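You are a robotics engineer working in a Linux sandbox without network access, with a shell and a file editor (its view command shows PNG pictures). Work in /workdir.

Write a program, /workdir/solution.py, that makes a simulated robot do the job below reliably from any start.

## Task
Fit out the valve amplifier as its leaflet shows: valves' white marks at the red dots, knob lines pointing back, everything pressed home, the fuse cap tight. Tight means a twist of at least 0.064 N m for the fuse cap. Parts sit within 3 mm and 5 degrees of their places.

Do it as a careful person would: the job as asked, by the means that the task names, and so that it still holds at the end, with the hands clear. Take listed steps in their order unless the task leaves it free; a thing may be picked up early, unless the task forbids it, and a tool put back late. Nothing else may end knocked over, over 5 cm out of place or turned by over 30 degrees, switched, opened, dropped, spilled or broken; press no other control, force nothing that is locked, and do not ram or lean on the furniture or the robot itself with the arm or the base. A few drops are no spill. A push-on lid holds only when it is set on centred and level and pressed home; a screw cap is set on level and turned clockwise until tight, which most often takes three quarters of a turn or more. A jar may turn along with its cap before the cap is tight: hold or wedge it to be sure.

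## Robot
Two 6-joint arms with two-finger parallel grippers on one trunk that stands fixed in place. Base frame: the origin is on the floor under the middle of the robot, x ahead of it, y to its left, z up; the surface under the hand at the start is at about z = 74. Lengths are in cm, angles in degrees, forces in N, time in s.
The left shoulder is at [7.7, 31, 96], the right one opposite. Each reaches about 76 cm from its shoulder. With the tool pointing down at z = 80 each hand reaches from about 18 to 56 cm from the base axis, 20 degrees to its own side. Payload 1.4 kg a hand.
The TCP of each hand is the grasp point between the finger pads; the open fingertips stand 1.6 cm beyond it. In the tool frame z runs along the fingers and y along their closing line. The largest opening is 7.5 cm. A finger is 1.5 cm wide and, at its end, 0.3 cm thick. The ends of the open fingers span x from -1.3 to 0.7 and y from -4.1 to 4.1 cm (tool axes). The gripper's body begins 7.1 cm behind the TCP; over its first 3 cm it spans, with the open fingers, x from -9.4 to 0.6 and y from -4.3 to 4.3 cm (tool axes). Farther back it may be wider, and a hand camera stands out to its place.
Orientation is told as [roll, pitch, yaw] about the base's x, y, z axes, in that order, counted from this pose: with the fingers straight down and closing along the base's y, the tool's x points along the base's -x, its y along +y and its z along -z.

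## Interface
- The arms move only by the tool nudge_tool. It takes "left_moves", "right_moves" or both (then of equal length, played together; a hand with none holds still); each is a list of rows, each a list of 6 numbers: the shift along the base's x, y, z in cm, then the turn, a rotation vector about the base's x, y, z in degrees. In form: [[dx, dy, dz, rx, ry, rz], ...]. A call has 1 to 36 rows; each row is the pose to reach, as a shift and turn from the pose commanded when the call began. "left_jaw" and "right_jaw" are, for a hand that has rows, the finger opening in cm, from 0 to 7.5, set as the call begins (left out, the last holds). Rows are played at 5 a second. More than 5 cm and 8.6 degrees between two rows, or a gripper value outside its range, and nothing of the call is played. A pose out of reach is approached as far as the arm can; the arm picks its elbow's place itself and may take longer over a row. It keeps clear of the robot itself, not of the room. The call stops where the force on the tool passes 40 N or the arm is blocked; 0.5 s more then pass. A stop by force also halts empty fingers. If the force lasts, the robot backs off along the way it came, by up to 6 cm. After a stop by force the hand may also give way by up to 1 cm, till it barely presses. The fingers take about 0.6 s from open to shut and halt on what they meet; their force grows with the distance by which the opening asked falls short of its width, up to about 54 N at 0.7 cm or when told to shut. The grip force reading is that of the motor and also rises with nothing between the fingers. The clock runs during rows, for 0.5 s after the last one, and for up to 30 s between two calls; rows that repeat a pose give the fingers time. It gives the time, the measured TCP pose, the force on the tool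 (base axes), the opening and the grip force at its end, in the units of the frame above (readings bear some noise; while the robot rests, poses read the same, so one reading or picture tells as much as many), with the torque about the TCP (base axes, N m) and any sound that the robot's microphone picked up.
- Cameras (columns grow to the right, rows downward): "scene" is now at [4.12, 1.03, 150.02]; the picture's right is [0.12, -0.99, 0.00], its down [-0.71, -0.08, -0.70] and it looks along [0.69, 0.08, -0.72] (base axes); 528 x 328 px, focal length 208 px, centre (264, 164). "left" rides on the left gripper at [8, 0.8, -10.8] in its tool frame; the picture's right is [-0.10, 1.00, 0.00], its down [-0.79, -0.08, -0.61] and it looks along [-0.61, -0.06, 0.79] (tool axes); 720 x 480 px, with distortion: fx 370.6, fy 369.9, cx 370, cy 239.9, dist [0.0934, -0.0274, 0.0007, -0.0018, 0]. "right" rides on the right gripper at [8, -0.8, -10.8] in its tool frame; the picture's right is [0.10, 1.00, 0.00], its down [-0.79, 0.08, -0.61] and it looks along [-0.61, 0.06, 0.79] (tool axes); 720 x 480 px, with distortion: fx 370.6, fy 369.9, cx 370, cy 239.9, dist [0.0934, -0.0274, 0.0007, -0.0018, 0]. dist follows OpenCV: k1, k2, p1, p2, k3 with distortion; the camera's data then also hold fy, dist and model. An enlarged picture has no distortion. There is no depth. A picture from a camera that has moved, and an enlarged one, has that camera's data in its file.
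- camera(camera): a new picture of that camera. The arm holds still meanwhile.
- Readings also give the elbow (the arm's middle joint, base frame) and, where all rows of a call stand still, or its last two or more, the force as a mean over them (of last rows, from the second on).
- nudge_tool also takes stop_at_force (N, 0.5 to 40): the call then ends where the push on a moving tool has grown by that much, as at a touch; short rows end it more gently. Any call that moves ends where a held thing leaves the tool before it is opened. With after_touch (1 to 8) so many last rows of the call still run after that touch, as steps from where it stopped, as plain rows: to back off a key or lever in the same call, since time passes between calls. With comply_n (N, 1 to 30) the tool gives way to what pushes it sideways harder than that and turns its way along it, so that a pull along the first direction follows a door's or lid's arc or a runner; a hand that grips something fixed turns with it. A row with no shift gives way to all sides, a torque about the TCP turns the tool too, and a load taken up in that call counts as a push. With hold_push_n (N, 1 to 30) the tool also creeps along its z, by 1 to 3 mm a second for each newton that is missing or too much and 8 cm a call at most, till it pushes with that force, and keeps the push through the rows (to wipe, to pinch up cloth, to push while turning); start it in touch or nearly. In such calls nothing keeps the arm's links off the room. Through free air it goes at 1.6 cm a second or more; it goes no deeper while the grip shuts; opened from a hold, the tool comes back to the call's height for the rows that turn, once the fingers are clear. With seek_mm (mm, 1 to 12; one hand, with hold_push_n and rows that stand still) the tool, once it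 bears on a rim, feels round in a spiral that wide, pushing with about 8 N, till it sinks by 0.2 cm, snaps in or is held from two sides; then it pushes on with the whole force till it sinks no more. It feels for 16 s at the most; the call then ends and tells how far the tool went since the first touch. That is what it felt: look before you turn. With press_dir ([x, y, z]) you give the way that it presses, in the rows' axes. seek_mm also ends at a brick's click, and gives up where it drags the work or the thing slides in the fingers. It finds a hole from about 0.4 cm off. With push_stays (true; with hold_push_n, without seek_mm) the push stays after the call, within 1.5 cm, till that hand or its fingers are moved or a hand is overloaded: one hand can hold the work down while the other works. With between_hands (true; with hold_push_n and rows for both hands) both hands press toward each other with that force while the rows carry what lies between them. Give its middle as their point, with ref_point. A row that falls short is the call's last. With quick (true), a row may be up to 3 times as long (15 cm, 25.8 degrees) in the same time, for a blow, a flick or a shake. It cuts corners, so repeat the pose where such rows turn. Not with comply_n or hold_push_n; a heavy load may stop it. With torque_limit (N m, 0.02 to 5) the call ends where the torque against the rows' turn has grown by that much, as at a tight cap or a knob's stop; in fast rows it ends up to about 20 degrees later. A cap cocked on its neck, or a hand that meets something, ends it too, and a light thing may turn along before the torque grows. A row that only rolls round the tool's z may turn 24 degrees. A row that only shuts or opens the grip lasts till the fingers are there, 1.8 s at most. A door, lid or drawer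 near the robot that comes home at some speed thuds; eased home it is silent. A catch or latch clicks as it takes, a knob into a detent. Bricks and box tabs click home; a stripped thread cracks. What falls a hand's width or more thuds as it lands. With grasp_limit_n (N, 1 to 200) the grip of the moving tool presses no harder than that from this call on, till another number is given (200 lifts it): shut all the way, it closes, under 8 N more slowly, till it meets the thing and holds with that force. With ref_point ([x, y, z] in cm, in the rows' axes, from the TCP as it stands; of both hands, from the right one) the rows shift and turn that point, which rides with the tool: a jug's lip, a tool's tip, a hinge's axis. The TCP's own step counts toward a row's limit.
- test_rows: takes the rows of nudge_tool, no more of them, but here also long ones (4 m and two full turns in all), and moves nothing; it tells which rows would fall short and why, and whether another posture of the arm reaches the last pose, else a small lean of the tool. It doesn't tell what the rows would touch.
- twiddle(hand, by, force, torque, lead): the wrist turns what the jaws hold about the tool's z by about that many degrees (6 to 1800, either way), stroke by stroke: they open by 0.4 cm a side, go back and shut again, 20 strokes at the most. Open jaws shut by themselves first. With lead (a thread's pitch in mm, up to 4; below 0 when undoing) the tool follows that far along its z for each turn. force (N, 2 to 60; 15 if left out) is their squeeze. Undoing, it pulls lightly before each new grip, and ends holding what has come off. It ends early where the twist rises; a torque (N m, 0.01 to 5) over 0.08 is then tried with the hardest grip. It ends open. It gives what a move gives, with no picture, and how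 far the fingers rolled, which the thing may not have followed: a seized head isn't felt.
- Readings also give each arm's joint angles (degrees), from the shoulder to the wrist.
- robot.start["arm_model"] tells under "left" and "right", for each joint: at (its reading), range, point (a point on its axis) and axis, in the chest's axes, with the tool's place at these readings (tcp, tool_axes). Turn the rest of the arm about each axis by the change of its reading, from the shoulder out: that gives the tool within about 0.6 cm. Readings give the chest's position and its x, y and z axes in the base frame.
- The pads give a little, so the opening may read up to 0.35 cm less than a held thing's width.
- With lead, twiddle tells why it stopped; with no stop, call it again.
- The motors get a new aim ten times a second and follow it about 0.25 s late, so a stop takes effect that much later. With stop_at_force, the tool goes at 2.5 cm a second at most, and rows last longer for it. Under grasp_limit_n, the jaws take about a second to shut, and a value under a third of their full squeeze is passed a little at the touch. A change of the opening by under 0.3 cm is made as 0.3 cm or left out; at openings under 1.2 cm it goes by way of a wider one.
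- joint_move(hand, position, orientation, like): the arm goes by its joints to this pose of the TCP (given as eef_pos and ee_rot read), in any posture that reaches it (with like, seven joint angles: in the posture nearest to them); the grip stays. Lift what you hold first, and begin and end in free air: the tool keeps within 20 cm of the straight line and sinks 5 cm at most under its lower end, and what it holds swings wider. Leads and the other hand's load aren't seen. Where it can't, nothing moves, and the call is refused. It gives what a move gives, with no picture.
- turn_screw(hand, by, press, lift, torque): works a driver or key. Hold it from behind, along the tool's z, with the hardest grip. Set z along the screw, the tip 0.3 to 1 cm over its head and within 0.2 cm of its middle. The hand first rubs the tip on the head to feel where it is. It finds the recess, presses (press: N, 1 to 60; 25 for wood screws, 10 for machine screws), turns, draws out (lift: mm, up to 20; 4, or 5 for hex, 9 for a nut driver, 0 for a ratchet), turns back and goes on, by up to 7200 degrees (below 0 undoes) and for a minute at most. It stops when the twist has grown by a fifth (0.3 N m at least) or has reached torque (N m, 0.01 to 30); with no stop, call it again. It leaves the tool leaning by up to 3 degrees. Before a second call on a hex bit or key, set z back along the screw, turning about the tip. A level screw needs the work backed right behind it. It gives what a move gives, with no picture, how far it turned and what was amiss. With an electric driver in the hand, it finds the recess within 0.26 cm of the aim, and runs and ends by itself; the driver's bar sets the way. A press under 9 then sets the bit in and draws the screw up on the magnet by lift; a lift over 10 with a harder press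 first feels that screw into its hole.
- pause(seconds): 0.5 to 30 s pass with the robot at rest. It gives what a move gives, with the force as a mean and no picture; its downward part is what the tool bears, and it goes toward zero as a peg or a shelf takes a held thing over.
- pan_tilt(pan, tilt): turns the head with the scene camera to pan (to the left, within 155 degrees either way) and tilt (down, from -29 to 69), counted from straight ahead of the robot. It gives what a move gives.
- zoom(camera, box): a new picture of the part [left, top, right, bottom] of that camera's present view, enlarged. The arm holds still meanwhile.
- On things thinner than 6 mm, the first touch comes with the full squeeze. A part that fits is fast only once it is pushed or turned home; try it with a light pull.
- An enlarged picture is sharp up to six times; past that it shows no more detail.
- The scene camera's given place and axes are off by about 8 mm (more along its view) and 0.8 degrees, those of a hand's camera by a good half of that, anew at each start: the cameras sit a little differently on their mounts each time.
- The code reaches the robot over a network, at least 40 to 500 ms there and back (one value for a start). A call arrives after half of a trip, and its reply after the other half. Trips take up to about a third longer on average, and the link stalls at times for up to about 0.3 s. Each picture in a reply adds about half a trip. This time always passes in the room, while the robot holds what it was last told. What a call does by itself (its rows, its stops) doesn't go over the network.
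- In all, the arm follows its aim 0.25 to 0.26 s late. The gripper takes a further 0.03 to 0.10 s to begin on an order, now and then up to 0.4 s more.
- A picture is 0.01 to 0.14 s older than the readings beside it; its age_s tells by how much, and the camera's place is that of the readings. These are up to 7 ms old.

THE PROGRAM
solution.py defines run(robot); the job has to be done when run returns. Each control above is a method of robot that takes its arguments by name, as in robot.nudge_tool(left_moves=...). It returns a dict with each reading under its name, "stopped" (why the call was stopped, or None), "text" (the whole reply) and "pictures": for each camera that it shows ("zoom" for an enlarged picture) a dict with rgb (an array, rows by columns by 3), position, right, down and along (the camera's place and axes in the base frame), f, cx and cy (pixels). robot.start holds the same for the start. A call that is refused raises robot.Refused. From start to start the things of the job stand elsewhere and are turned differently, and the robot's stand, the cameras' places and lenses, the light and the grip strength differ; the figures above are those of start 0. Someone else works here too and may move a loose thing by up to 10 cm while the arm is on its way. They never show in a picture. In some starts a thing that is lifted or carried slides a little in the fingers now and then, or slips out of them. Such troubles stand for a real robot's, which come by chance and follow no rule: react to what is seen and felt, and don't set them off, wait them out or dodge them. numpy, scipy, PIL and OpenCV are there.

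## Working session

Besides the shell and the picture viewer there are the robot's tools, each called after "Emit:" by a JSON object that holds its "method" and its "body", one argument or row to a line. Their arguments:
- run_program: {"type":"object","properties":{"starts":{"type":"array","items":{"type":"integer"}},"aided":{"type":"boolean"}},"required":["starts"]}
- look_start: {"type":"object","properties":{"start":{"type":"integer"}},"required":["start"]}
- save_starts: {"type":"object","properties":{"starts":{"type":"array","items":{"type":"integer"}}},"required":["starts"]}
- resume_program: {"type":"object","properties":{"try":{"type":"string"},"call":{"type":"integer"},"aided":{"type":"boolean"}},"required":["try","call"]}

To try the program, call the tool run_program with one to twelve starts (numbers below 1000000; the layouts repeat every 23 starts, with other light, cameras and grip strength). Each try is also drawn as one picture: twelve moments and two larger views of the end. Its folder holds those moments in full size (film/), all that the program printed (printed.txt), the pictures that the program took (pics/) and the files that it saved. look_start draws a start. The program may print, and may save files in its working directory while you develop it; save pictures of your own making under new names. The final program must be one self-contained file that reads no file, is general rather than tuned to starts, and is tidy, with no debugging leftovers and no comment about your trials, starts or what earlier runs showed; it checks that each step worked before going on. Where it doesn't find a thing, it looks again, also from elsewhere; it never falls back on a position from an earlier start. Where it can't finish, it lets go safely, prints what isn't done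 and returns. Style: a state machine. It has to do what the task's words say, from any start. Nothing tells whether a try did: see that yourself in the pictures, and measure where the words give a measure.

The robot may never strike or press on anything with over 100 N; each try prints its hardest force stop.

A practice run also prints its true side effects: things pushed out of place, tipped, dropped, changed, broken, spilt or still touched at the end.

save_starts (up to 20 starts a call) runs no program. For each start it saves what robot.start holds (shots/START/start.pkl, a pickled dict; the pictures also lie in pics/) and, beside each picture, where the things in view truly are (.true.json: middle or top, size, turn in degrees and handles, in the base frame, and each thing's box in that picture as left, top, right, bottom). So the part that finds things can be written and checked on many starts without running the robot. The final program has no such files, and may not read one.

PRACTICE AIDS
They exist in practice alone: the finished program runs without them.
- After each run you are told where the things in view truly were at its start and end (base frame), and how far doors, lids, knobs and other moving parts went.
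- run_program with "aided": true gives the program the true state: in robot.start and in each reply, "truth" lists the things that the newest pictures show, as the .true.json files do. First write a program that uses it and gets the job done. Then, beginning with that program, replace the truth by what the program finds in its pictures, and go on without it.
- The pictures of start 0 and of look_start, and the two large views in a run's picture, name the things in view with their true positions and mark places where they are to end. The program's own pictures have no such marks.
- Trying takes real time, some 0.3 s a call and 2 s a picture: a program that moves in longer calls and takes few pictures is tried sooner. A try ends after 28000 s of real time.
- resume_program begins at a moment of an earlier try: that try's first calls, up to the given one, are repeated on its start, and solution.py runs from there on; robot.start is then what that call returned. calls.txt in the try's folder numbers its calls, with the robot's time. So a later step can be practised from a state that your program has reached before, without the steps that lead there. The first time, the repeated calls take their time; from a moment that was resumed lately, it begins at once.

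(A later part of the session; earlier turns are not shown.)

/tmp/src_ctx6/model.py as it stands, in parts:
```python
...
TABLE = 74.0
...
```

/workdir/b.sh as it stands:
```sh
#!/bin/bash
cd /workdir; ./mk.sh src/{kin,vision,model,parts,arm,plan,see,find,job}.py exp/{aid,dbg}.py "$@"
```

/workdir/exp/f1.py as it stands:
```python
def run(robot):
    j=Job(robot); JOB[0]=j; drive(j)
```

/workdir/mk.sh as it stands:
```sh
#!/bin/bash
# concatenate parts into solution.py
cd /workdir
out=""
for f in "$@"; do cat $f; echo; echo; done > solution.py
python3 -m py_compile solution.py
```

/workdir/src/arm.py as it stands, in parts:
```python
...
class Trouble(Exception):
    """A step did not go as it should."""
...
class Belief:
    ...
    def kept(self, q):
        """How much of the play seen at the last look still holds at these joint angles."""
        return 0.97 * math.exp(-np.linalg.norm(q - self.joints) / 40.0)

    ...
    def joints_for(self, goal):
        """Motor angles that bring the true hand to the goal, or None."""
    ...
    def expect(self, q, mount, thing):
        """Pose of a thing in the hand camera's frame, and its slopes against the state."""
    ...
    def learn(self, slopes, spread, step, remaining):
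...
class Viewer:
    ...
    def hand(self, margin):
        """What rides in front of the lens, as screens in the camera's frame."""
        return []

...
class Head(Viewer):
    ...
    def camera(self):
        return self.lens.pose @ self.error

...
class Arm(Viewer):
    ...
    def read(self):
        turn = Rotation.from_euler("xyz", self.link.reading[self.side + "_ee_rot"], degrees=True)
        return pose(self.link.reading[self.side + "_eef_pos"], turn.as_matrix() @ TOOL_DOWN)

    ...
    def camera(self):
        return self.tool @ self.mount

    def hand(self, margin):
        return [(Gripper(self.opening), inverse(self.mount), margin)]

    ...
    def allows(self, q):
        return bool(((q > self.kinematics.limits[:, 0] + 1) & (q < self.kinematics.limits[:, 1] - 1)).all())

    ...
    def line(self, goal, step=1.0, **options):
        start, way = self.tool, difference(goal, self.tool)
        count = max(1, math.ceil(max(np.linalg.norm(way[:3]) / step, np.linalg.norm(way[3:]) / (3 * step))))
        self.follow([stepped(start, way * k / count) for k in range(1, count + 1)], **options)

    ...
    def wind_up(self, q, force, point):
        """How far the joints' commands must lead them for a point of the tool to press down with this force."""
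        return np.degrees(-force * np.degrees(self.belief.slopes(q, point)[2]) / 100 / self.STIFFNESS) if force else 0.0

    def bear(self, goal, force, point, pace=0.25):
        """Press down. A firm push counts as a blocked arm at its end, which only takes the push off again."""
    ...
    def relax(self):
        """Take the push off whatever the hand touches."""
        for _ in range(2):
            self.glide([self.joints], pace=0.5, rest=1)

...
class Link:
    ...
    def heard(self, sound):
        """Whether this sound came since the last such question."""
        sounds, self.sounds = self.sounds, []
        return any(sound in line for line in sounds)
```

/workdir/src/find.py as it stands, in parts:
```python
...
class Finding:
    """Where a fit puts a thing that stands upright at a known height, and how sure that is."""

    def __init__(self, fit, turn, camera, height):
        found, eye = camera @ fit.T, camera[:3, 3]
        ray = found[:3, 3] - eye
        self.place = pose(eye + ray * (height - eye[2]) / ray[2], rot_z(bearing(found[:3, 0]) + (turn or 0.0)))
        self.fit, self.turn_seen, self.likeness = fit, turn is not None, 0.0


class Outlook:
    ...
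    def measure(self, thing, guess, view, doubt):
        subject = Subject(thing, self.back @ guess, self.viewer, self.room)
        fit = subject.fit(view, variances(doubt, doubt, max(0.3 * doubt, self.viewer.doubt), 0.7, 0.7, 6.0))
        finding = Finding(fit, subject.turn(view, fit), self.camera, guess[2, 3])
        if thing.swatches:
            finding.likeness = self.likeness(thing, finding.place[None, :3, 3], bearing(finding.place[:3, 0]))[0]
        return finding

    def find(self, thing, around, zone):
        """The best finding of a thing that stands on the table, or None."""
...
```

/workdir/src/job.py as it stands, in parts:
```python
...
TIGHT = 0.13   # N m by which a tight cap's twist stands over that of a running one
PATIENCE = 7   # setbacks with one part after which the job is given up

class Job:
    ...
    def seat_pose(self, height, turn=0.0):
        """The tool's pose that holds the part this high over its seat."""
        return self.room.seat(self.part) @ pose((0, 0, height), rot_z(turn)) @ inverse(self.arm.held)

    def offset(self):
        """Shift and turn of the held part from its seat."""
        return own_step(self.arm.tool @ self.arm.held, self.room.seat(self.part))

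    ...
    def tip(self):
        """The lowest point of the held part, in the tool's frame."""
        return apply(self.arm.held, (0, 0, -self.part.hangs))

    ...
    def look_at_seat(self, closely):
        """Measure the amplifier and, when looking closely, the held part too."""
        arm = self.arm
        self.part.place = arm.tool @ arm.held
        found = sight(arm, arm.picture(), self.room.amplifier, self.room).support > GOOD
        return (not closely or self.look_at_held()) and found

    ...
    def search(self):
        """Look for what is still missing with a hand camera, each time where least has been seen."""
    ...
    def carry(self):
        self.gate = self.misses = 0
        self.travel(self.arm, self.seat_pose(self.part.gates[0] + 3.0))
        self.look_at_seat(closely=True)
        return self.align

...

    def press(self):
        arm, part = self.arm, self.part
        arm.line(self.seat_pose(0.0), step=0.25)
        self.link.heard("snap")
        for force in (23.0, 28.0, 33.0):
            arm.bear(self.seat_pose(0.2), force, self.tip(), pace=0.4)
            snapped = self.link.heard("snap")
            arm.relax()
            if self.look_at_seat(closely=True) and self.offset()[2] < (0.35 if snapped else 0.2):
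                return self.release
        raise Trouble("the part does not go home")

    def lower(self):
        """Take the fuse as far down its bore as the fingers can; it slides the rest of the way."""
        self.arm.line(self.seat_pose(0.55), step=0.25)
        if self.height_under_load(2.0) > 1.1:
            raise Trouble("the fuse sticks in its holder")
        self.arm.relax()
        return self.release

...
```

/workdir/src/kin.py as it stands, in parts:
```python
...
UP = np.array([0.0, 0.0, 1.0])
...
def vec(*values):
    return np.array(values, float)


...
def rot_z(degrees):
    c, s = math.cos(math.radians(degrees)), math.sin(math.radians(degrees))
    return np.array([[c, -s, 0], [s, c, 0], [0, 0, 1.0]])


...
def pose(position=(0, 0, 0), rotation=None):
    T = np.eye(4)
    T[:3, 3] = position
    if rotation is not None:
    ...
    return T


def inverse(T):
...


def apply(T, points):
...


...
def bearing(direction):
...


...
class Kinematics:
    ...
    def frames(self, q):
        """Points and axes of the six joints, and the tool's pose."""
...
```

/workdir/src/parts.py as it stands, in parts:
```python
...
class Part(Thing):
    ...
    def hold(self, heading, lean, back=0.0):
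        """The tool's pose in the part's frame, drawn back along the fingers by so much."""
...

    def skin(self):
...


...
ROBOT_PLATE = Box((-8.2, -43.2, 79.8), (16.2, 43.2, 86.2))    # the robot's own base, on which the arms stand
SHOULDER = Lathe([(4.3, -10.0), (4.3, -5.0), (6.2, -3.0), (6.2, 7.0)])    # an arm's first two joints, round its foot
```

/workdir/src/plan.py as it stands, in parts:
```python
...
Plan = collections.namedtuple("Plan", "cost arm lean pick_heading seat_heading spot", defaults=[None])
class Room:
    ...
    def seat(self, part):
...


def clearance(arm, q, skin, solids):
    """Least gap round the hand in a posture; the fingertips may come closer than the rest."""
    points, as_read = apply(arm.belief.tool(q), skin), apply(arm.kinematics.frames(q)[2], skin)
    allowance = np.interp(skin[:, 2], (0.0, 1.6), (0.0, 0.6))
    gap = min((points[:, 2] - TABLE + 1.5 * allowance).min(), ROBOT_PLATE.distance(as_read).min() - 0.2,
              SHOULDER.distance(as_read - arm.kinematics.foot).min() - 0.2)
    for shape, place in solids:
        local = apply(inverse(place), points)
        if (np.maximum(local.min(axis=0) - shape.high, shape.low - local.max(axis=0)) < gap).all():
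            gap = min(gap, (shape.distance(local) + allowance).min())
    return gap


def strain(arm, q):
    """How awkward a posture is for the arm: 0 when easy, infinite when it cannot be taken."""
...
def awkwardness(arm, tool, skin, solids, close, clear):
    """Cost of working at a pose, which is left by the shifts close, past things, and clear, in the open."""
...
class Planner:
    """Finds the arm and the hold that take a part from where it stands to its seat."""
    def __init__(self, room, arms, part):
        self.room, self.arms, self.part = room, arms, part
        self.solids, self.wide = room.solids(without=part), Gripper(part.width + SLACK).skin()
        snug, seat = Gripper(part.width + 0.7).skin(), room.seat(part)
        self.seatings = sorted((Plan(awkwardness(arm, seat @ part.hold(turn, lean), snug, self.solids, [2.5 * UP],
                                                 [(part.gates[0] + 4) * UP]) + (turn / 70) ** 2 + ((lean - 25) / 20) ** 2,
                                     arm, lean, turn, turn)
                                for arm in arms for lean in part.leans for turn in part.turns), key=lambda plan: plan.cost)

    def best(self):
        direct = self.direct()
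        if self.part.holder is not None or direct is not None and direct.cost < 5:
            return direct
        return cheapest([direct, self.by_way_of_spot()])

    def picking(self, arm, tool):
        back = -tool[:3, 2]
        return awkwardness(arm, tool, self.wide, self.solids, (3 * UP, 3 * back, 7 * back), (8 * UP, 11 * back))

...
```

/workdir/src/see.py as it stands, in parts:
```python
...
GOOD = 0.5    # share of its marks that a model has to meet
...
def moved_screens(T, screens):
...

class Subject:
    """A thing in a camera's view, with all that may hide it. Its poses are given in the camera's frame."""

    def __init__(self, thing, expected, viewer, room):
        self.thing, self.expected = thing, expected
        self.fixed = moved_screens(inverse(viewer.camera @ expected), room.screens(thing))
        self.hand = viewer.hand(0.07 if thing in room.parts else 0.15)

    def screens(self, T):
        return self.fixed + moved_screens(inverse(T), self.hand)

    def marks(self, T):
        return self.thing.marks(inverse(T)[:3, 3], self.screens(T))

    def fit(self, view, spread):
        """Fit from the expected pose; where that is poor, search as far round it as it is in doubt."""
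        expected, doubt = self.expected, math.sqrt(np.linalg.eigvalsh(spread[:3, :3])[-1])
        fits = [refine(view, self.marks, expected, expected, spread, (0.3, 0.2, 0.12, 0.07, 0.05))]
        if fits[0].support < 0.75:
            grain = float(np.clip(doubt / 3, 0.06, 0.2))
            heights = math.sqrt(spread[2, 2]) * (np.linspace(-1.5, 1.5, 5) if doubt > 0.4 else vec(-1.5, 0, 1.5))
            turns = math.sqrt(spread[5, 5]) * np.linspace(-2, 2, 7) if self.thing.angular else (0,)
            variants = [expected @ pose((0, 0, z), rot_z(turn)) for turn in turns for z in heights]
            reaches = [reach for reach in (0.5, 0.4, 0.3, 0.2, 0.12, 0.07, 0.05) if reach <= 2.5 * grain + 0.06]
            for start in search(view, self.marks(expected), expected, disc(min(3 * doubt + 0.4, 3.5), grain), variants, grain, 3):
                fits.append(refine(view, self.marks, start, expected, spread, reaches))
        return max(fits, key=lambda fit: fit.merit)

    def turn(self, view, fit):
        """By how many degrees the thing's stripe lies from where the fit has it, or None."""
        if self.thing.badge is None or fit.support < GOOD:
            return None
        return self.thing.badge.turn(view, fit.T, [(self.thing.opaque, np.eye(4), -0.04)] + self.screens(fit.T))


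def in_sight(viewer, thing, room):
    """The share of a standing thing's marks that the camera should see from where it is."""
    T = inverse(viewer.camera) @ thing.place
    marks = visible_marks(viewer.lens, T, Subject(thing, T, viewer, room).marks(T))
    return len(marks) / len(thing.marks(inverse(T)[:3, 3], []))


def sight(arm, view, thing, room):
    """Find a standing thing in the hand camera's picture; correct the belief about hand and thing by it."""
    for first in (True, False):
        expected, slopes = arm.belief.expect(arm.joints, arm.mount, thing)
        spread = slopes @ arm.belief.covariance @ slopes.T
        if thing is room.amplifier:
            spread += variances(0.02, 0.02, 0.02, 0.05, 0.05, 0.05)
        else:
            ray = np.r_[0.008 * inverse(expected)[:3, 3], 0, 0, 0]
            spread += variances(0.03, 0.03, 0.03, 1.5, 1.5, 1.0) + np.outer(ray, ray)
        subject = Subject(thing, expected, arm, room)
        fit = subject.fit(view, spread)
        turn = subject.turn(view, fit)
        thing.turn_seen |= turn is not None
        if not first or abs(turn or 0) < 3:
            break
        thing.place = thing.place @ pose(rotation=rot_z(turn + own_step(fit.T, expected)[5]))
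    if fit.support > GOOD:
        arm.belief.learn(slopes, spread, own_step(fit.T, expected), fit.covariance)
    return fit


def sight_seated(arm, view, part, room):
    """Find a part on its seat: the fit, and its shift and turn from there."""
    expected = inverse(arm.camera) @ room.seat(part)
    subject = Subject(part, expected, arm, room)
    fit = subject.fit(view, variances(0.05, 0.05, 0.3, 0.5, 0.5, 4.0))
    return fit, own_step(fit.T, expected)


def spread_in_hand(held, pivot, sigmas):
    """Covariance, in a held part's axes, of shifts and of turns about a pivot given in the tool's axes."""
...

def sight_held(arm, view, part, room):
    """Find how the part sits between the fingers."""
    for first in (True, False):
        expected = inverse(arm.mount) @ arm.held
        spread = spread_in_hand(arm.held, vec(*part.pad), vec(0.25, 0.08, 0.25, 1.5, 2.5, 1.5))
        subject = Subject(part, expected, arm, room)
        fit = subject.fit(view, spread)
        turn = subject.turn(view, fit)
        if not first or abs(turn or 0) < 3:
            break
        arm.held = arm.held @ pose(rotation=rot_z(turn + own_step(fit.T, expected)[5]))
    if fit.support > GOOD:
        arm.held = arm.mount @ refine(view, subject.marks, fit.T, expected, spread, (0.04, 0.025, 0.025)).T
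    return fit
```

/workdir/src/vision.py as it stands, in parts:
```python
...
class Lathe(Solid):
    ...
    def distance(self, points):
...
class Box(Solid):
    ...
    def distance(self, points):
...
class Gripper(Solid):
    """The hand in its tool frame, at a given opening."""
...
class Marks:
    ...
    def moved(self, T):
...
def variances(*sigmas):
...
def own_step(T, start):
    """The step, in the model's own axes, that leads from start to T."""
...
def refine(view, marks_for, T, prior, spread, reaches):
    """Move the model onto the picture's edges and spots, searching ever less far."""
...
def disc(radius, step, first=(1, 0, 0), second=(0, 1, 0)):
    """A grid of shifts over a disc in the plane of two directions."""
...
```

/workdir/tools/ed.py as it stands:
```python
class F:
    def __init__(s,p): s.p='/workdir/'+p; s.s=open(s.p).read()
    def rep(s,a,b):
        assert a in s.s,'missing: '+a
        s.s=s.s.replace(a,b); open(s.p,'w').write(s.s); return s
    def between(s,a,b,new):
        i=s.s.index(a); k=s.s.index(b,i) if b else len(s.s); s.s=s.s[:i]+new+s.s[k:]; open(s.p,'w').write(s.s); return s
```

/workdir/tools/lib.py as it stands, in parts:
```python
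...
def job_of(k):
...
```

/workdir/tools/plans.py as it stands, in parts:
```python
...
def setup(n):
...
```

View /workdir/runs/033_start41/film.png

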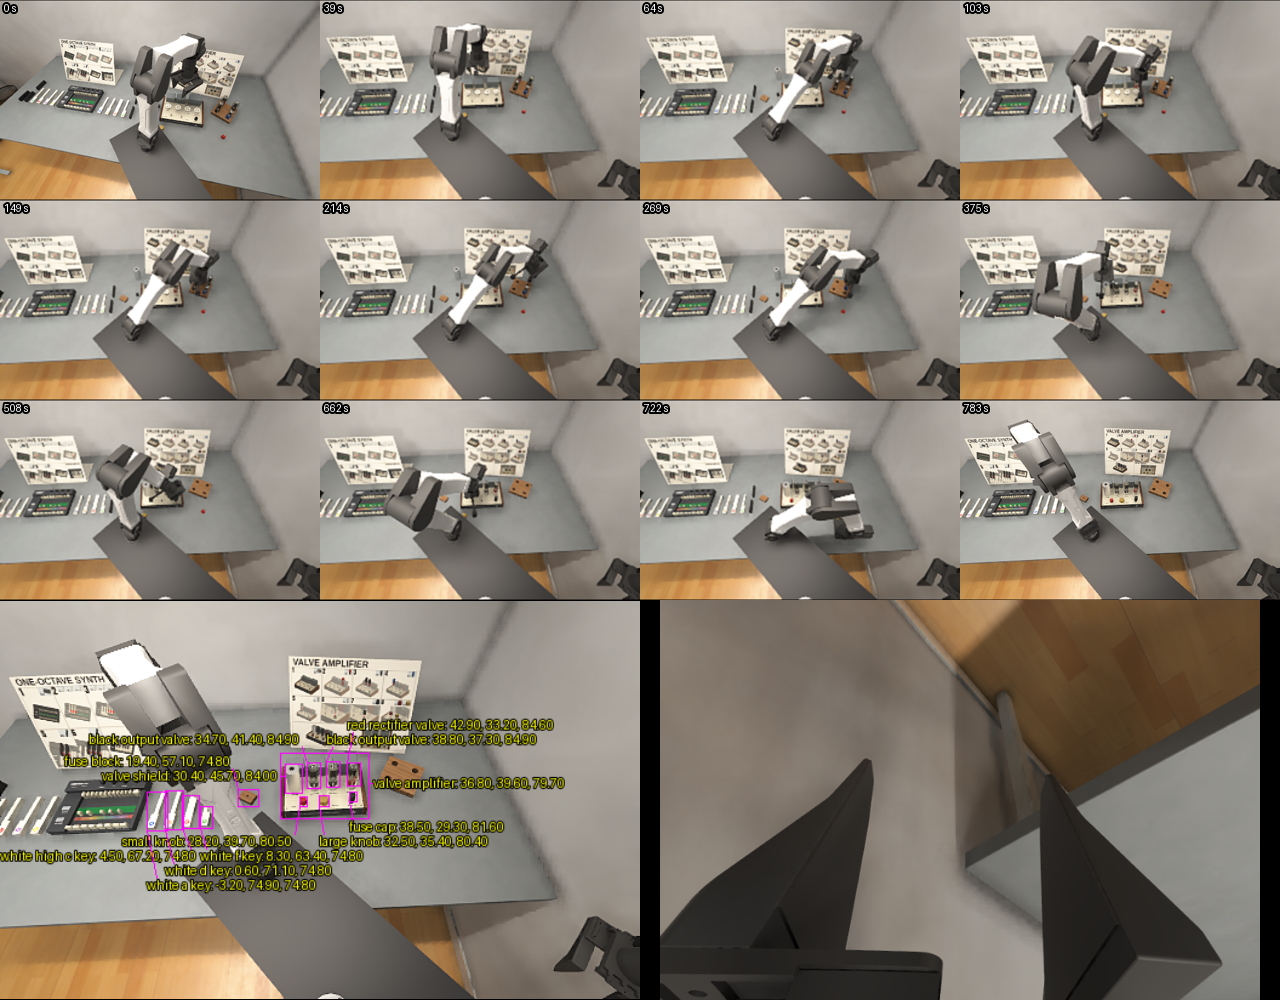

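```bash
cd /workdir && awk '/^\[453\]/,/^\[495\]/' runs/033_start41/log.txt | grep -v joint0 | cut -c1-260 | sed 's/  */ /g' | grep -v "nudge1 " | head -60; python3 tools/fit.py 033:41 455 459 463 small
```

```text
[453] approach small knob t=630 cpu=17 ('left', 35, 10, 10, 2.2, None)
 #454 nudge27 t=636 p=[44.52 9.51 82.05] tr=[-0.03 0.47 0.42 -0.52 0.29 -0.21] Fz=0 Mz=-0.02 o=3.46/0.1 T(46.0, 13.2, 74.9)/26/0 
 #455 sight amplifier 0.64/42 dtool=[ 0.14 0.08 0.11 0.2 -0.32 0.03] 0.3s
 #455 sight small knob 0.82/202 dtool=[-0.02 0.04 -0.04 0.09 0.09 -0.04] at=[48.24 12.26 74. ] 39 d=[-0.02 -0.3 -0. 12.53] T(46.0, 13.2, 74.9)/26/0 0.1s
[455] choose small knob t=636 cpu=18 
[457] approach small knob t=639 cpu=19 ('left', 35, 10, 10, 2.4, None)
 #458 nudge4 t=641 p=[45.06 8.7 81.89] tr=[ 0.13 0.48 -0.02 -0.41 0.3 0.03] Fz=0 Mz=-0.03 o=3.46/0.1 T(46.0, 13.2, 74.9)/26/0 
 #459 sight amplifier 0.73/64 dtool=[-0.04 0.02 0.09 0.13 0.42 -0.52] 0.3s
 #459 sight small knob 0.92/202 dtool=[ 0.01 0.02 -0.02 0.01 -0. 0.04] at=[48.06 12.15 74. ] 25 d=[ -0.18 -0.11 0. -13.91] T(46.0, 13.2, 74.9)/26/0 0.1s
[459] choose small knob t=641 cpu=20 
[461] approach small knob t=644 cpu=20 ('left', 35, 10, 10, 2.2, None)
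 #462 nudge4 t=645 p=[44.01 9.53 81.2 ] tr=[-0.09 -0.63 0.01 -0.14 -0.3 -0.07] Fz=-0 Mz=0.01 o=3.46/0.0 T(46.0, 13.2, 74.9)/26/0 
 #463 sight amplifier 0.76/42 dtool=[-0.03 0.02 0.04 0.14 0.14 -0.21] 0.2s
 #463 sight small knob 0.94/202 dtool=[-0.01 0. -0.02 0.02 0.02 -0.01] at=[48.11 12.22 74. ] 25 d=[0.05 0.07 0. 0.16] T(46.0, 13.2, 74.9)/26/0 0.0s
[463] reach small knob t=645 cpu=21 
 #464 nudge6 t=647 p=[46.15 11.13 77.57] tr=[-0.2 0.53 -0.28 -0.65 -0.23 -0.12] Fz=1 Mz=0.04 o=3.46/0.1 T(46.0, 13.2, 74.9)/26/0 
 #467 sight small knob 0.92/202 dtool=[ 0.03 -0.02 0.02 -0.04 -0.06 0.01] at=[48.12 12.22 74. ] 25 d=[ 0. 0. -0. -0.07] T(46.0, 13.2, 74.9)/26/0 0.1s
 #468 nudge3 t=651 p=[47.41 11.88 75.67] tr=[-0.23 0.59 -0.08 -0.75 -0.37 -0.37] Fz=1 Mz=0.04 o=3.46/0.1 T(46.0, 13.2, 74.9)/26/0 
 #471 sight small knob 0.90/202 dtool=[ 0.01 -0.03 -0.02 -0.07 -0.02 0.01] at=[48.11 12.22 74. ] 25 d=[-0.01 0. 0. -0.11] T(46.0, 13.2, 74.9)/26/0 0.1s
[471] grasp small knob t=652 cpu=21 
 #472 nudge8 t=655 p=[47.51 11.76 75.68] tr=[-0.15 0.3 0.18 -0.09 -0.08 -0.26] Fz=1 Mz=0.0 o=1.98/45.2 T(46.0, 13.2, 75.0)/26/0 
[472] lift small knob t=655 cpu=21 
 #473 nudge4 t=657 off=[ -6.35 -31.3 -4.55 0.31 0.11 -20.11] tr=[-0.11 -0.87 -0.19 -0.07 -0.11 -0.24] Fz=-1 Mz=0.04 o=1.98/45.1 T(45.9, 13.3, 75.9)/26/0 
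 #474 nudge5 t=658 off=[ -6.49 -31.44 -0.55 0.36 0.21 -20.3 ] tr=[-0.02 -1.08 0.18 -0.33 -0.26 -0.27] Fz=-2 Mz=-0.04 o=1.98/44.3 T(45.9, 13.3, 79.8)/26/1 
[474] carry small knob t=658 cpu=21 
 #475 nudge14 t=662 off=[0.02 0.02 4.51 0.09 0.26 0.31] tr=[ 0.05 -0. 0.7 -1.07 -0.06 -0.29] Fz=0 Mz=0.02 o=1.98/45.5 T(28.2, 39.5, 84.9)/46/1 
 #476 sight amplifier 0.90/144 dtool=[ 0.1 -0.2 -0.03 -0.46 -0.18 -0.23] off=[-0.06 -0.21 4.48 -0.36 0.46 0.09] 0.5s
 #477 held small knob 0.98/144 dtool=[0. 0. 0. 0. 0. 0.] dheld=[-0.02 -0.01 -0.01 -0.21 0.2 -0.11] off=[-0.09 -0.22 4.47 -0.58 0.66 -0.02] 0.1s
[477] align small knob t=662 cpu=22 
 #478 nudge5 t=665 off=[ 0.13 -0.06 2. 0.4 0.51 -0.19] tr=[ 0.3 0.72 0.25 -0.7 0.37 0.06] Fz=1 Mz=0.0 o=1.98/45.2 T(28.3, 39.8, 82.5)/46/1 
 #482 sight amplifier 0.93/137 dtool=[ 0.01 -0.02 -0. -0.02 -0.04 0.14] off=[ 0.24 -0.14 1.97 0.08 0.23 0.23] 0.1s
 #483 held small knob 0.99/144 dtool=[0. 0. 0. 0. 0. 0.] dheld=[-0. -0. 0. -0.01 0.04 0.35] off=[ 0.24 -0.14 1.97 0.07 0.27 0.58] 0.1s
[483] insert small knob t=667 cpu=22 
 #484 nudge7 t=670 off=[-0.08 0. 0.83 1.24 2.02 0.48] tr=[0.01 0.46 0.07 1.16 0.1 0.03] Fz=2 Mz=-0.04 o=1.98/44.7 T(28.1, 39.7, 81.4)/47/2 
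 #485 height 0.89 read 0.83 at 1.25 N T(28.1, 39.7, 81.4)/47/2
[485] press small knob t=670 cpu=22 
 #486 nudge4 t=671 off=[-0.02 -0.01 0.02 0.45 0.41 -0.08] tr=[-0.39 0.45 0.84 -1.1 -0.5 -0.27] Fz=8 Mz=-0.04 o=1.98/44.7 T(28.2, 39.7, 80.5)/46/1 
 #487 nudge9 t=673 off=[-0.07 0.03 -0.05 0.3 0.37 -0.1 ] tr=[-0.05 2.95 4.3 11.04 -5.34 0.09] Fz=10 Mz=0.04 o=1.98/44.4 T(28.2, 39.7, 80.5)/46/0 left hand out of reach, approached as far as the arm can: row 2 (row 2: the arm would meet the robot's b
 #489 nudge2 t=674 off=[ 0.02 0.01 0.05 0.52 0.12 -0.08] tr=[-0.09 0.04 -0.04 0.05 -0.1 -0.06] Fz=1 Mz=-0.02 o=1.98/44.6 T(28.2, 39.7, 80.5)/46/0 
 #490 nudge2 t=676 off=[ 0.02 0.01 0.05 0.52 0.12 -0.08] tr=[-0. 0. 0. 0. 0. -0.] Fz=0 Mz=-0.01 o=1.98/44.9 T(28.2, 39.7, 80.5)/46/0 
 #491 sight amplifier 0.86/117 dtool=[ 0.02 -0.01 0.02 -0.06 -0.06 0. ] off=[ 0.03 -0.02 0.07 0.43 0.12 -0.07] 0.1s
 #492 held small knob 0.98/145 dtool=[0. 0. 0. 0. 0. 0.] dheld=[-0.01 -0. 0. -0.02 0.01 1. ] off=[ 0.02 -0.02 0.07 0.41 0.12 0.93] 0.1s
[492] release small knob t=676 cpu=23 
 #493 nudge4 t=678 off=[ 0.02 -0.02 0.07 0.41 0.12 0.93] tr=[-0. 0. 0. 0. 0. -0.] Fz=0 Mz=0.02 o=2.88/0.0 T(28.2, 39.7, 80.5)/46/0 
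 #494 nudge5 t=680 p=[29.99 38.08 85.01] tr=[-0.16 -0.4 -0.17 -0.03 -0.34 -0.25] Fz=-2 Mz=-0.03 o=2.88/0.1 T(28.2, 39.7, 80.5)/46/0 
[494] check small knob t=680 cpu=23 
 #495 sight amplifier 0.90/125 dtool=[-0.01 0.02 -0.03 -0.07 -0.07 0.17] 0.1s
 #495 seated small knob 0.84/202 off=[ 0.01 -0.03 0.09 -0.01 0.01 0.46] T(28.2, 39.7, 80.5)/46/0
[495] survey small knob t=680 cpu=23 
```

View /workdir/view/a.png

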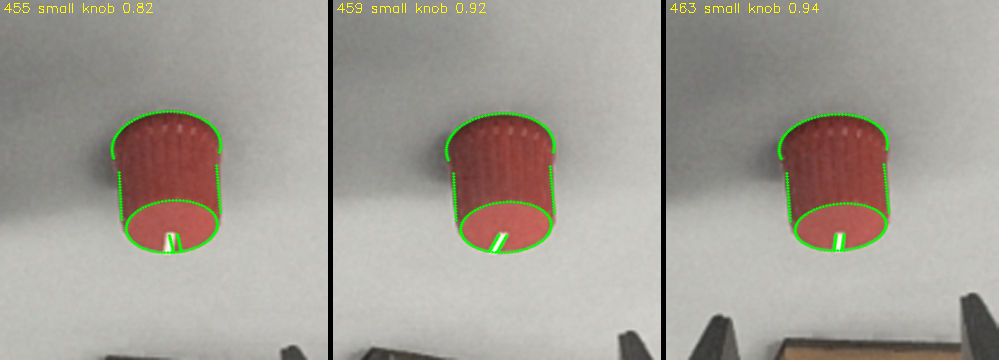

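```bash
cd /workdir && python3 - <<'EOF'
exec(open('/workdir/tools/ed.py').read())
f=F('src/see.py')
f.between("class Subject:","def in_sight(",'''class Subject:
    """A thing in a camera's view, with all that may hide it. Its poses are given in the camera's frame.

    A round thing may prove to be turned about its axis; that spin is kept apart from the fitted pose."""

    def __init__(self, thing, expected, viewer, room):
        self.thing, self.expected, self.spin, self.turn_seen = thing, expected, np.eye(4), False
        self.fixed = moved_screens(inverse(viewer.camera @ expected), room.screens(thing))
        self.hand = viewer.hand(0.07 if thing in room.parts else 0.15)

    def screens(self, T):
        return moved_screens(inverse(self.spin), self.fixed + moved_screens(inverse(T), self.hand))

    def marks(self, T):
        return self.thing.marks(inverse(T @ self.spin)[:3, 3], self.screens(T)).moved(self.spin)

    def fit(self, view, spread):
        """Fit from the expected pose; where that is poor, search as far round it as it is in doubt."""
        expected, doubt = self.expected, math.sqrt(np.linalg.eigvalsh(spread[:3, :3])[-1])
        fits = [refine(view, self.marks, expected, expected, spread, (0.3, 0.2, 0.12, 0.07, 0.05))]
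        if fits[0].support < 0.75:
            grain = float(np.clip(doubt / 3, 0.06, 0.2))
            heights = math.sqrt(spread[2, 2]) * (np.linspace(-1.5, 1.5, 5) if doubt > 0.4 else vec(-1.5, 0, 1.5))
            turns = math.sqrt(spread[5, 5]) * np.linspace(-2, 2, 7) if self.thing.angular else (0,)
            variants = [expected @ pose((0, 0, z), rot_z(turn)) for turn in turns for z in heights]
            reaches = [reach for reach in (0.5, 0.4, 0.3, 0.2, 0.12, 0.07, 0.05) if reach <= 2.5 * grain + 0.06]
            for start in search(view, self.marks(expected), expected, disc(min(3 * doubt + 0.4, 4.5), grain), variants, grain, 3):
                fits.append(refine(view, self.marks, start, expected, spread, reaches))
        return self.spun(view, max(fits, key=lambda fit: fit.merit), spread)

    def spun(self, view, fit, spread):
        """The fit once more, if the thing's stripe lies elsewhere than the fit has it."""
        if self.thing.badge is None or fit.support < GOOD:
            return fit
        turn = self.thing.badge.turn(view, fit.T, [(self.thing.opaque, np.eye(4), -0.04)] + self.screens(fit.T))
        self.turn_seen = turn is not None
        if turn is None or abs(turn) < 3:
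            return fit
        drift = own_step(fit.T, self.expected)[5]
        self.spin = pose(rotation=rot_z(turn + drift))
        return refine(view, self.marks, fit.T @ pose(rotation=rot_z(-drift)), self.expected, spread, (0.07, 0.05))


''')
f.between("def sight(arm","def sight_seated(",'''def sight(arm, view, thing, room):
    """Find a standing thing in the hand camera's picture; correct the belief about hand and thing by it."""
    expected, slopes = arm.belief.expect(arm.joints, arm.mount, thing)
    spread = slopes @ arm.belief.covariance @ slopes.T
    if thing is room.amplifier:
        spread += variances(0.02, 0.02, 0.02, 0.05, 0.05, 0.05)
    else:
        ray = np.r_[0.008 * inverse(expected)[:3, 3], 0, 0, 0]
        spread += variances(0.03, 0.03, 0.03, 1.5, 1.5, 1.0) + np.outer(ray, ray)
    subject = Subject(thing, expected, arm, room)
    fit = subject.fit(view, spread)
    if fit.support > GOOD:
        arm.belief.learn(slopes, spread, own_step(fit.T, expected), fit.covariance)
        thing.place, thing.turn_seen = thing.place @ subject.spin, thing.turn_seen or subject.turn_seen
    return fit


''')
f.rep("    return fit, own_step(fit.T, expected)\n","    return fit, own_step(fit.T @ subject.spin, expected)\n")
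f.between("def sight_held(",None,'''def sight_held(arm, view, part, room):
    """Find how the part sits between the fingers."""
    expected = inverse(arm.mount) @ arm.held
    spread = spread_in_hand(arm.held, vec(*part.pad), vec(0.25, 0.08, 0.25, 1.5, 2.5, 1.5))
    subject = Subject(part, expected, arm, room)
    fit = subject.fit(view, spread)
    if fit.support > GOOD:
        arm.held = arm.mount @ refine(view, subject.marks, fit.T, expected, spread, (0.04, 0.025, 0.025)).T @ subject.spin
    return fit
''')
f=F('src/find.py')
f.rep('''    def __init__(self, fit, turn, camera, height):
        found, eye = camera @ fit.T, camera[:3, 3]''','''    def __init__(self, subject, fit, camera, height):
        found, eye = camera @ fit.T @ subject.spin, camera[:3, 3]''').rep("rot_z(bearing(found[:3, 0]) + (turn or 0.0)))","rot_z(bearing(found[:3, 0])))").rep("fit, turn is not None, 0.0","fit, subject.turn_seen, 0.0").rep("Finding(fit, subject.turn(view, fit), self.camera, guess[2, 3])","Finding(subject, fit, self.camera, guess[2, 3])")
f=F('src/plan.py')
f.between("def clearance(","    for shape, place in solids:",'''def own_clearance(arm, q, skin):
    """Gap between the hand and the robot's own body, by which the robot judges its commands."""
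    points = apply(arm.kinematics.frames(q)[2], skin)
    return min(ROBOT_PLATE.distance(points).min(), SHOULDER.distance(points - arm.kinematics.foot).min()) - 0.2


def clearance(arm, q, skin, solids):
    """Least gap round the hand in a posture; the fingertips may come closer than the rest."""
    points = apply(arm.belief.tool(q), skin)
    allowance = np.interp(skin[:, 2], (0.0, 1.6), (0.0, 0.6))
    gap = min((points[:, 2] - TABLE + 1.5 * allowance).min(), own_clearance(arm, q, skin))
''')
f.between("        snug, seat = Gripper(","    def best(",'''        self.snug = Gripper(part.width + 0.7).skin()
        self.seatings = sorted((Plan(self.seating(arm, lean, turn), arm, lean, turn, turn)
                                for arm in arms for lean in part.leans for turn in part.turns), key=lambda plan: plan.cost)

''')
f.rep('''    def picking(''','''    def seating(self, arm, lean, turn):
        """Cost of a hold at the seat. To press, the command has to lead far beyond where the hand stays."""
        part = self.part
        tool = self.room.seat(part) @ part.hold(turn, lean)
        cost = awkwardness(arm, tool, self.snug, self.solids, [2.5 * UP], [(part.gates[0] + 4) * UP])
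        if cost < math.inf and part.fastening == "press":
            q = arm.belief.joints_for(tool)
            for force in (15.0, 28.0):
                led = q + arm.wind_up(q, force, inverse(part.hold(turn, lean))[:3, 3])
                cost += 4 * max(0.0, 0.6 - own_clearance(arm, led, self.snug)) + 10 * (not arm.allows(led))
        return cost + (turn / 70) ** 2 + ((lean - 25) / 20) ** 2

    def picking(''')
f=F('src/job.py')
f.between("    def press(","    def lower(",'''    def press(self):
        """Press ever harder until the part snaps home, or has borne the hardest push on its seat."""
        arm = self.arm
        arm.line(self.seat_pose(0.0), step=0.25)
        for force in PUSHES:
            arm.bear(self.seat_pose(0.2), force, self.tip(), pace=0.4)
            arm.relax()
            if self.link.heard("snap") or force == PUSHES[-1]:
                if self.look_at_seat(closely=True) and self.offset()[2] < 0.3:
                    return self.release
        raise Trouble("it does not go home")

''')
f.rep("PATIENCE =","PUSHES = (23.0, 28.0, 33.0, 36.0)    # N with which a part is pressed home\nPATIENCE =")
f.rep("        self.gate = self.misses = 0\n        self.travel","        self.gate = self.misses = 0\n        self.link.sounds.clear()\n        self.travel")
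f=F('src/arm.py')
f.rep('''        """Whether this sound came since the last such question."""
        sounds, self.sounds = self.sounds, []
        return any(sound in line for line in sounds)''','''        return any(sound in line for line in self.sounds)''')
EOF
python3 - <<'EOF'
exec(open('/workdir/tools/lib.py').read())
K=kept('runs/033_start41')
k=[k for k in K if k.get('ns')==[491]][0]; j=job_of(k); a=j.arms[0]; q=a.joints; skin=Gripper(2).skin()
for F in (0,5,10,15,23,28): 
    led=q+a.wind_up(q,F,j.tip()); P=apply(a.kinematics.frames(led)[2],skin); print(F,own_clearance(a,led,skin),ROBOT_PLATE.distance(P).min(),P[ROBOT_PLATE.distance(P).argmin()])
EOF
grep "#487" runs/033_start41/log.txt | cut -c200-500; python3 tools/plans.py 10 11 13 18 21 14 0
```

```text
0 1.9546192124202577 2.1546192124202577 [18.35 27.58 85.13]
5 0.4960896232238376 0.6960896232238376 [16.9  27.09 85.14]
10 -0.9350815624839608 -0.7350815624839608 [15.46 26.6  85.26]
15 -1.1594513796498347 -0.9594513796498347 [15.24 28.03 84.61]
23 -1.7553696051115935 -1.5553696051115935 [14.62 26.09 84.64]
28 -2.03955242981968 -1.8395524298196797 [14.36 35.4  83.47]
s the arm can: row 2 (row 2: the arm would meet the robot's body; short by 0.4 cm and 1.0 degrees)
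10 rec l35/-10/-10 c1.1 | out l30/-20/-20 c1.1 | out l40/0/0 c2.3 | dri l35/-50/-50 c2.2 | shi l25/-15/0 c0.7 | fus l25/-15/-10 c2.0 | fus l35/-15/-20 c2.1 | sma l30/30/30 c3.7 | lar l-27/-120/-120 c4.8 SPOT [40.83 15.49] 0 (5s) 12s
11 rec r20/10/10 c0.7 | out r10/30/30 c1.7 | out r20/50/50 c1.2 | dri r30/20/20 c10.7 | shi r35/15/0 c1.5 | fus r25/0/0 c2.1 | fus r35/60/-10 c1.4 | sma r30/30/30 c2.7 | lar r35/-10/-10 c1.7 8s
13 rec l30/-20/-20 c0.7 | out l25/-20/-20 c1.2 | out l35/-10/-10 c1.3 | dri l30/-50/-50 c1.9 | shi l25/30/0 c0.7 | fus l25/-30/-10 c2.0 | fus l35/0/-20 c1.8 | sma l35/40/40 c2.8 | lar l-5/27/27 c3.7 SPOT [40.83 15.49] -40 (6s) 13s
18 rec l35/0/0 c1.2 | out l25/-10/-10 c0.8 | out l40/0/0 c1.9 | dri l30/-30/-30 c1.3 | shi l25/-30/0 c0.7 | fus l25/30/-10 c2.1 | fus l40/-75/-20 c4.1 | sma l30/30/30 c3.5 | lar l-25/-150/-150 c7.7 SPOT [40.83 15.49] 20 (5s) 12s
21 rec r25/0/0 c0.5 | out r25/-10/-10 c0.8 | out r25/50/50 c1.1 | dri r20/-10/-10 c1.1 | shi r30/45/0 c1.5 | fus r30/0/0 c2.8 | fus r35/105/-10 c1.6 | sma r-10/-40/-40 c2.5 SPOT [38.12 -6.89] 0 (7s) | lar r35/-10/-10 c2.1 15s
14 rec r20/10/10 c0.7 | out r20/0/0 c1.1 | out r25/50/50 c1.1 | dri r20/0/0 c1.0 | shi r30/45/0 c1.2 | fus r25/0/0 c2.2 | fus r35/105/-10 c1.4 | sma r35/10/10 c1.7 | lar r30/0/0 c2.4 9s
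0 rec r30/20/20 c0.8 | out r35/0/0 c1.6 | out r45/0/0 c3.0 | dri r50/10/10 c4.5 | shi l35/15/-10 c1.4 | fus l30/0/-20 c2.6 | fus l35/15/-20 c1.2 | sma r35/10/10 c1.5 | lar r35/10/10 c1.3 10s
```

```bash
cd /workdir && cat > /tmp/t5.py <<'EOF'
exec(open('/workdir/tools/plans.py').read().split("if __name__")[0])
for n,name in ((18,'small knob'),(18,'large knob'),(14,'large knob')):
    j=setup(n); part=[p for p in j.room.parts if p.name==name][0]
    for p in j.room.parts:
        if p is part: break
        p.place=j.room.seat(p)
    P=Planner(j.room,j.arms,part); print(n,name)
    for pl in P.seatings[:7]:
        a=pl.arm; h=part.hold(pl.seat_heading,pl.lean); q=a.belief.joints_for(j.room.seat(part)@h)
        print('  ',a.side,pl.lean,pl.seat_heading,'%.1f'%pl.cost,'gap %.2f'%clearance(a,q,P.snug,P.solids),'strain %.1f'%strain(a,q),[round(float(own_clearance(a,q+a.wind_up(q,F,inverse(h)[:3,3]),P.snug)),1) for F in (0,10,15,23,28,33)])
EOF
python3 /tmp/t5.py; ./b.sh exp/f1.py
```

```text
18 small knob
   left 35 40 1.6 gap 1.06 strain 0.9 [6.9, 5.3, 4.4, 3.1, 2.2, 1.4]
   left 35 50 1.8 gap 1.06 strain 0.9 [7.6, 6.4, 5.8, 4.9, 4.3, 3.7]
   left 40 40 2.1 gap 1.04 strain 1.1 [6.8, 5.3, 4.5, 3.2, 2.3, 1.5]
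   left 40 50 2.4 gap 1.04 strain 1.1 [7.6, 6.6, 6.0, 5.2, 4.7, 4.1]
   left 30 30 2.5 gap 0.66 strain 0.7 [5.8, 3.8, 2.8, 1.3, 0.7, -0.3]
   left 45 40 2.8 gap 1.03 strain 1.3 [6.7, 5.3, 4.6, 3.4, 2.6, 1.8]
   left 30 40 2.8 gap 0.63 strain 0.7 [6.9, 5.3, 4.5, 3.1, 2.3, 1.5]
18 large knob
   left 40 20 2.2 gap 1.04 strain 1.0 [7.4, 4.8, 3.6, 1.7, 0.5, -0.6]
   left 45 30 2.6 gap 1.03 strain 1.2 [9.9, 8.0, 7.0, 5.6, 4.7, 3.9]
   left 40 30 2.9 gap 0.72 strain 1.0 [9.9, 8.0, 7.1, 5.6, 4.7, 3.9]
   left 45 40 2.9 gap 1.01 strain 1.3 [11.1, 10.1, 9.6, 8.6, 8.0, 7.4]
   left 35 50 3.2 gap 0.69 strain 1.1 [11.7, 10.8, 10.3, 9.5, 9.1, 8.6]
   left 50 30 3.3 gap 1.03 strain 1.4 [9.8, 8.0, 7.1, 5.8, 4.9, 4.1]
   left 40 50 3.6 gap 0.73 strain 1.5 [11.8, 11.0, 10.5, 9.9, 9.5, 9.1]
14 large knob
   right 35 -10 1.2 gap 1.06 strain 0.7 [8.3, 5.6, 4.3, 2.4, 1.2, 0.0]
   right 40 -20 1.8 gap 1.04 strain 0.9 [10.4, 8.0, 6.9, 5.1, 4.0, 3.0]
   right 30 0 1.8 gap 0.91 strain 0.5 [6.7, 4.1, 2.8, 0.9, 0.4, -0.2]
   right 45 -20 2.4 gap 1.03 strain 1.1 [10.3, 7.8, 6.6, 4.8, 3.7, 2.7]
   right 45 -30 2.6 gap 1.03 strain 1.2 [12.8, 11.2, 10.4, 9.1, 8.4, 7.6]
   right 40 -10 2.9 gap 1.04 strain 0.9 [8.1, 5.2, 3.8, 1.6, 0.3, -1.0]
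   right 30 -10 3.0 gap 0.54 strain 0.6 [8.5, 6.2, 5.1, 3.3, 2.2, 1.2]
```

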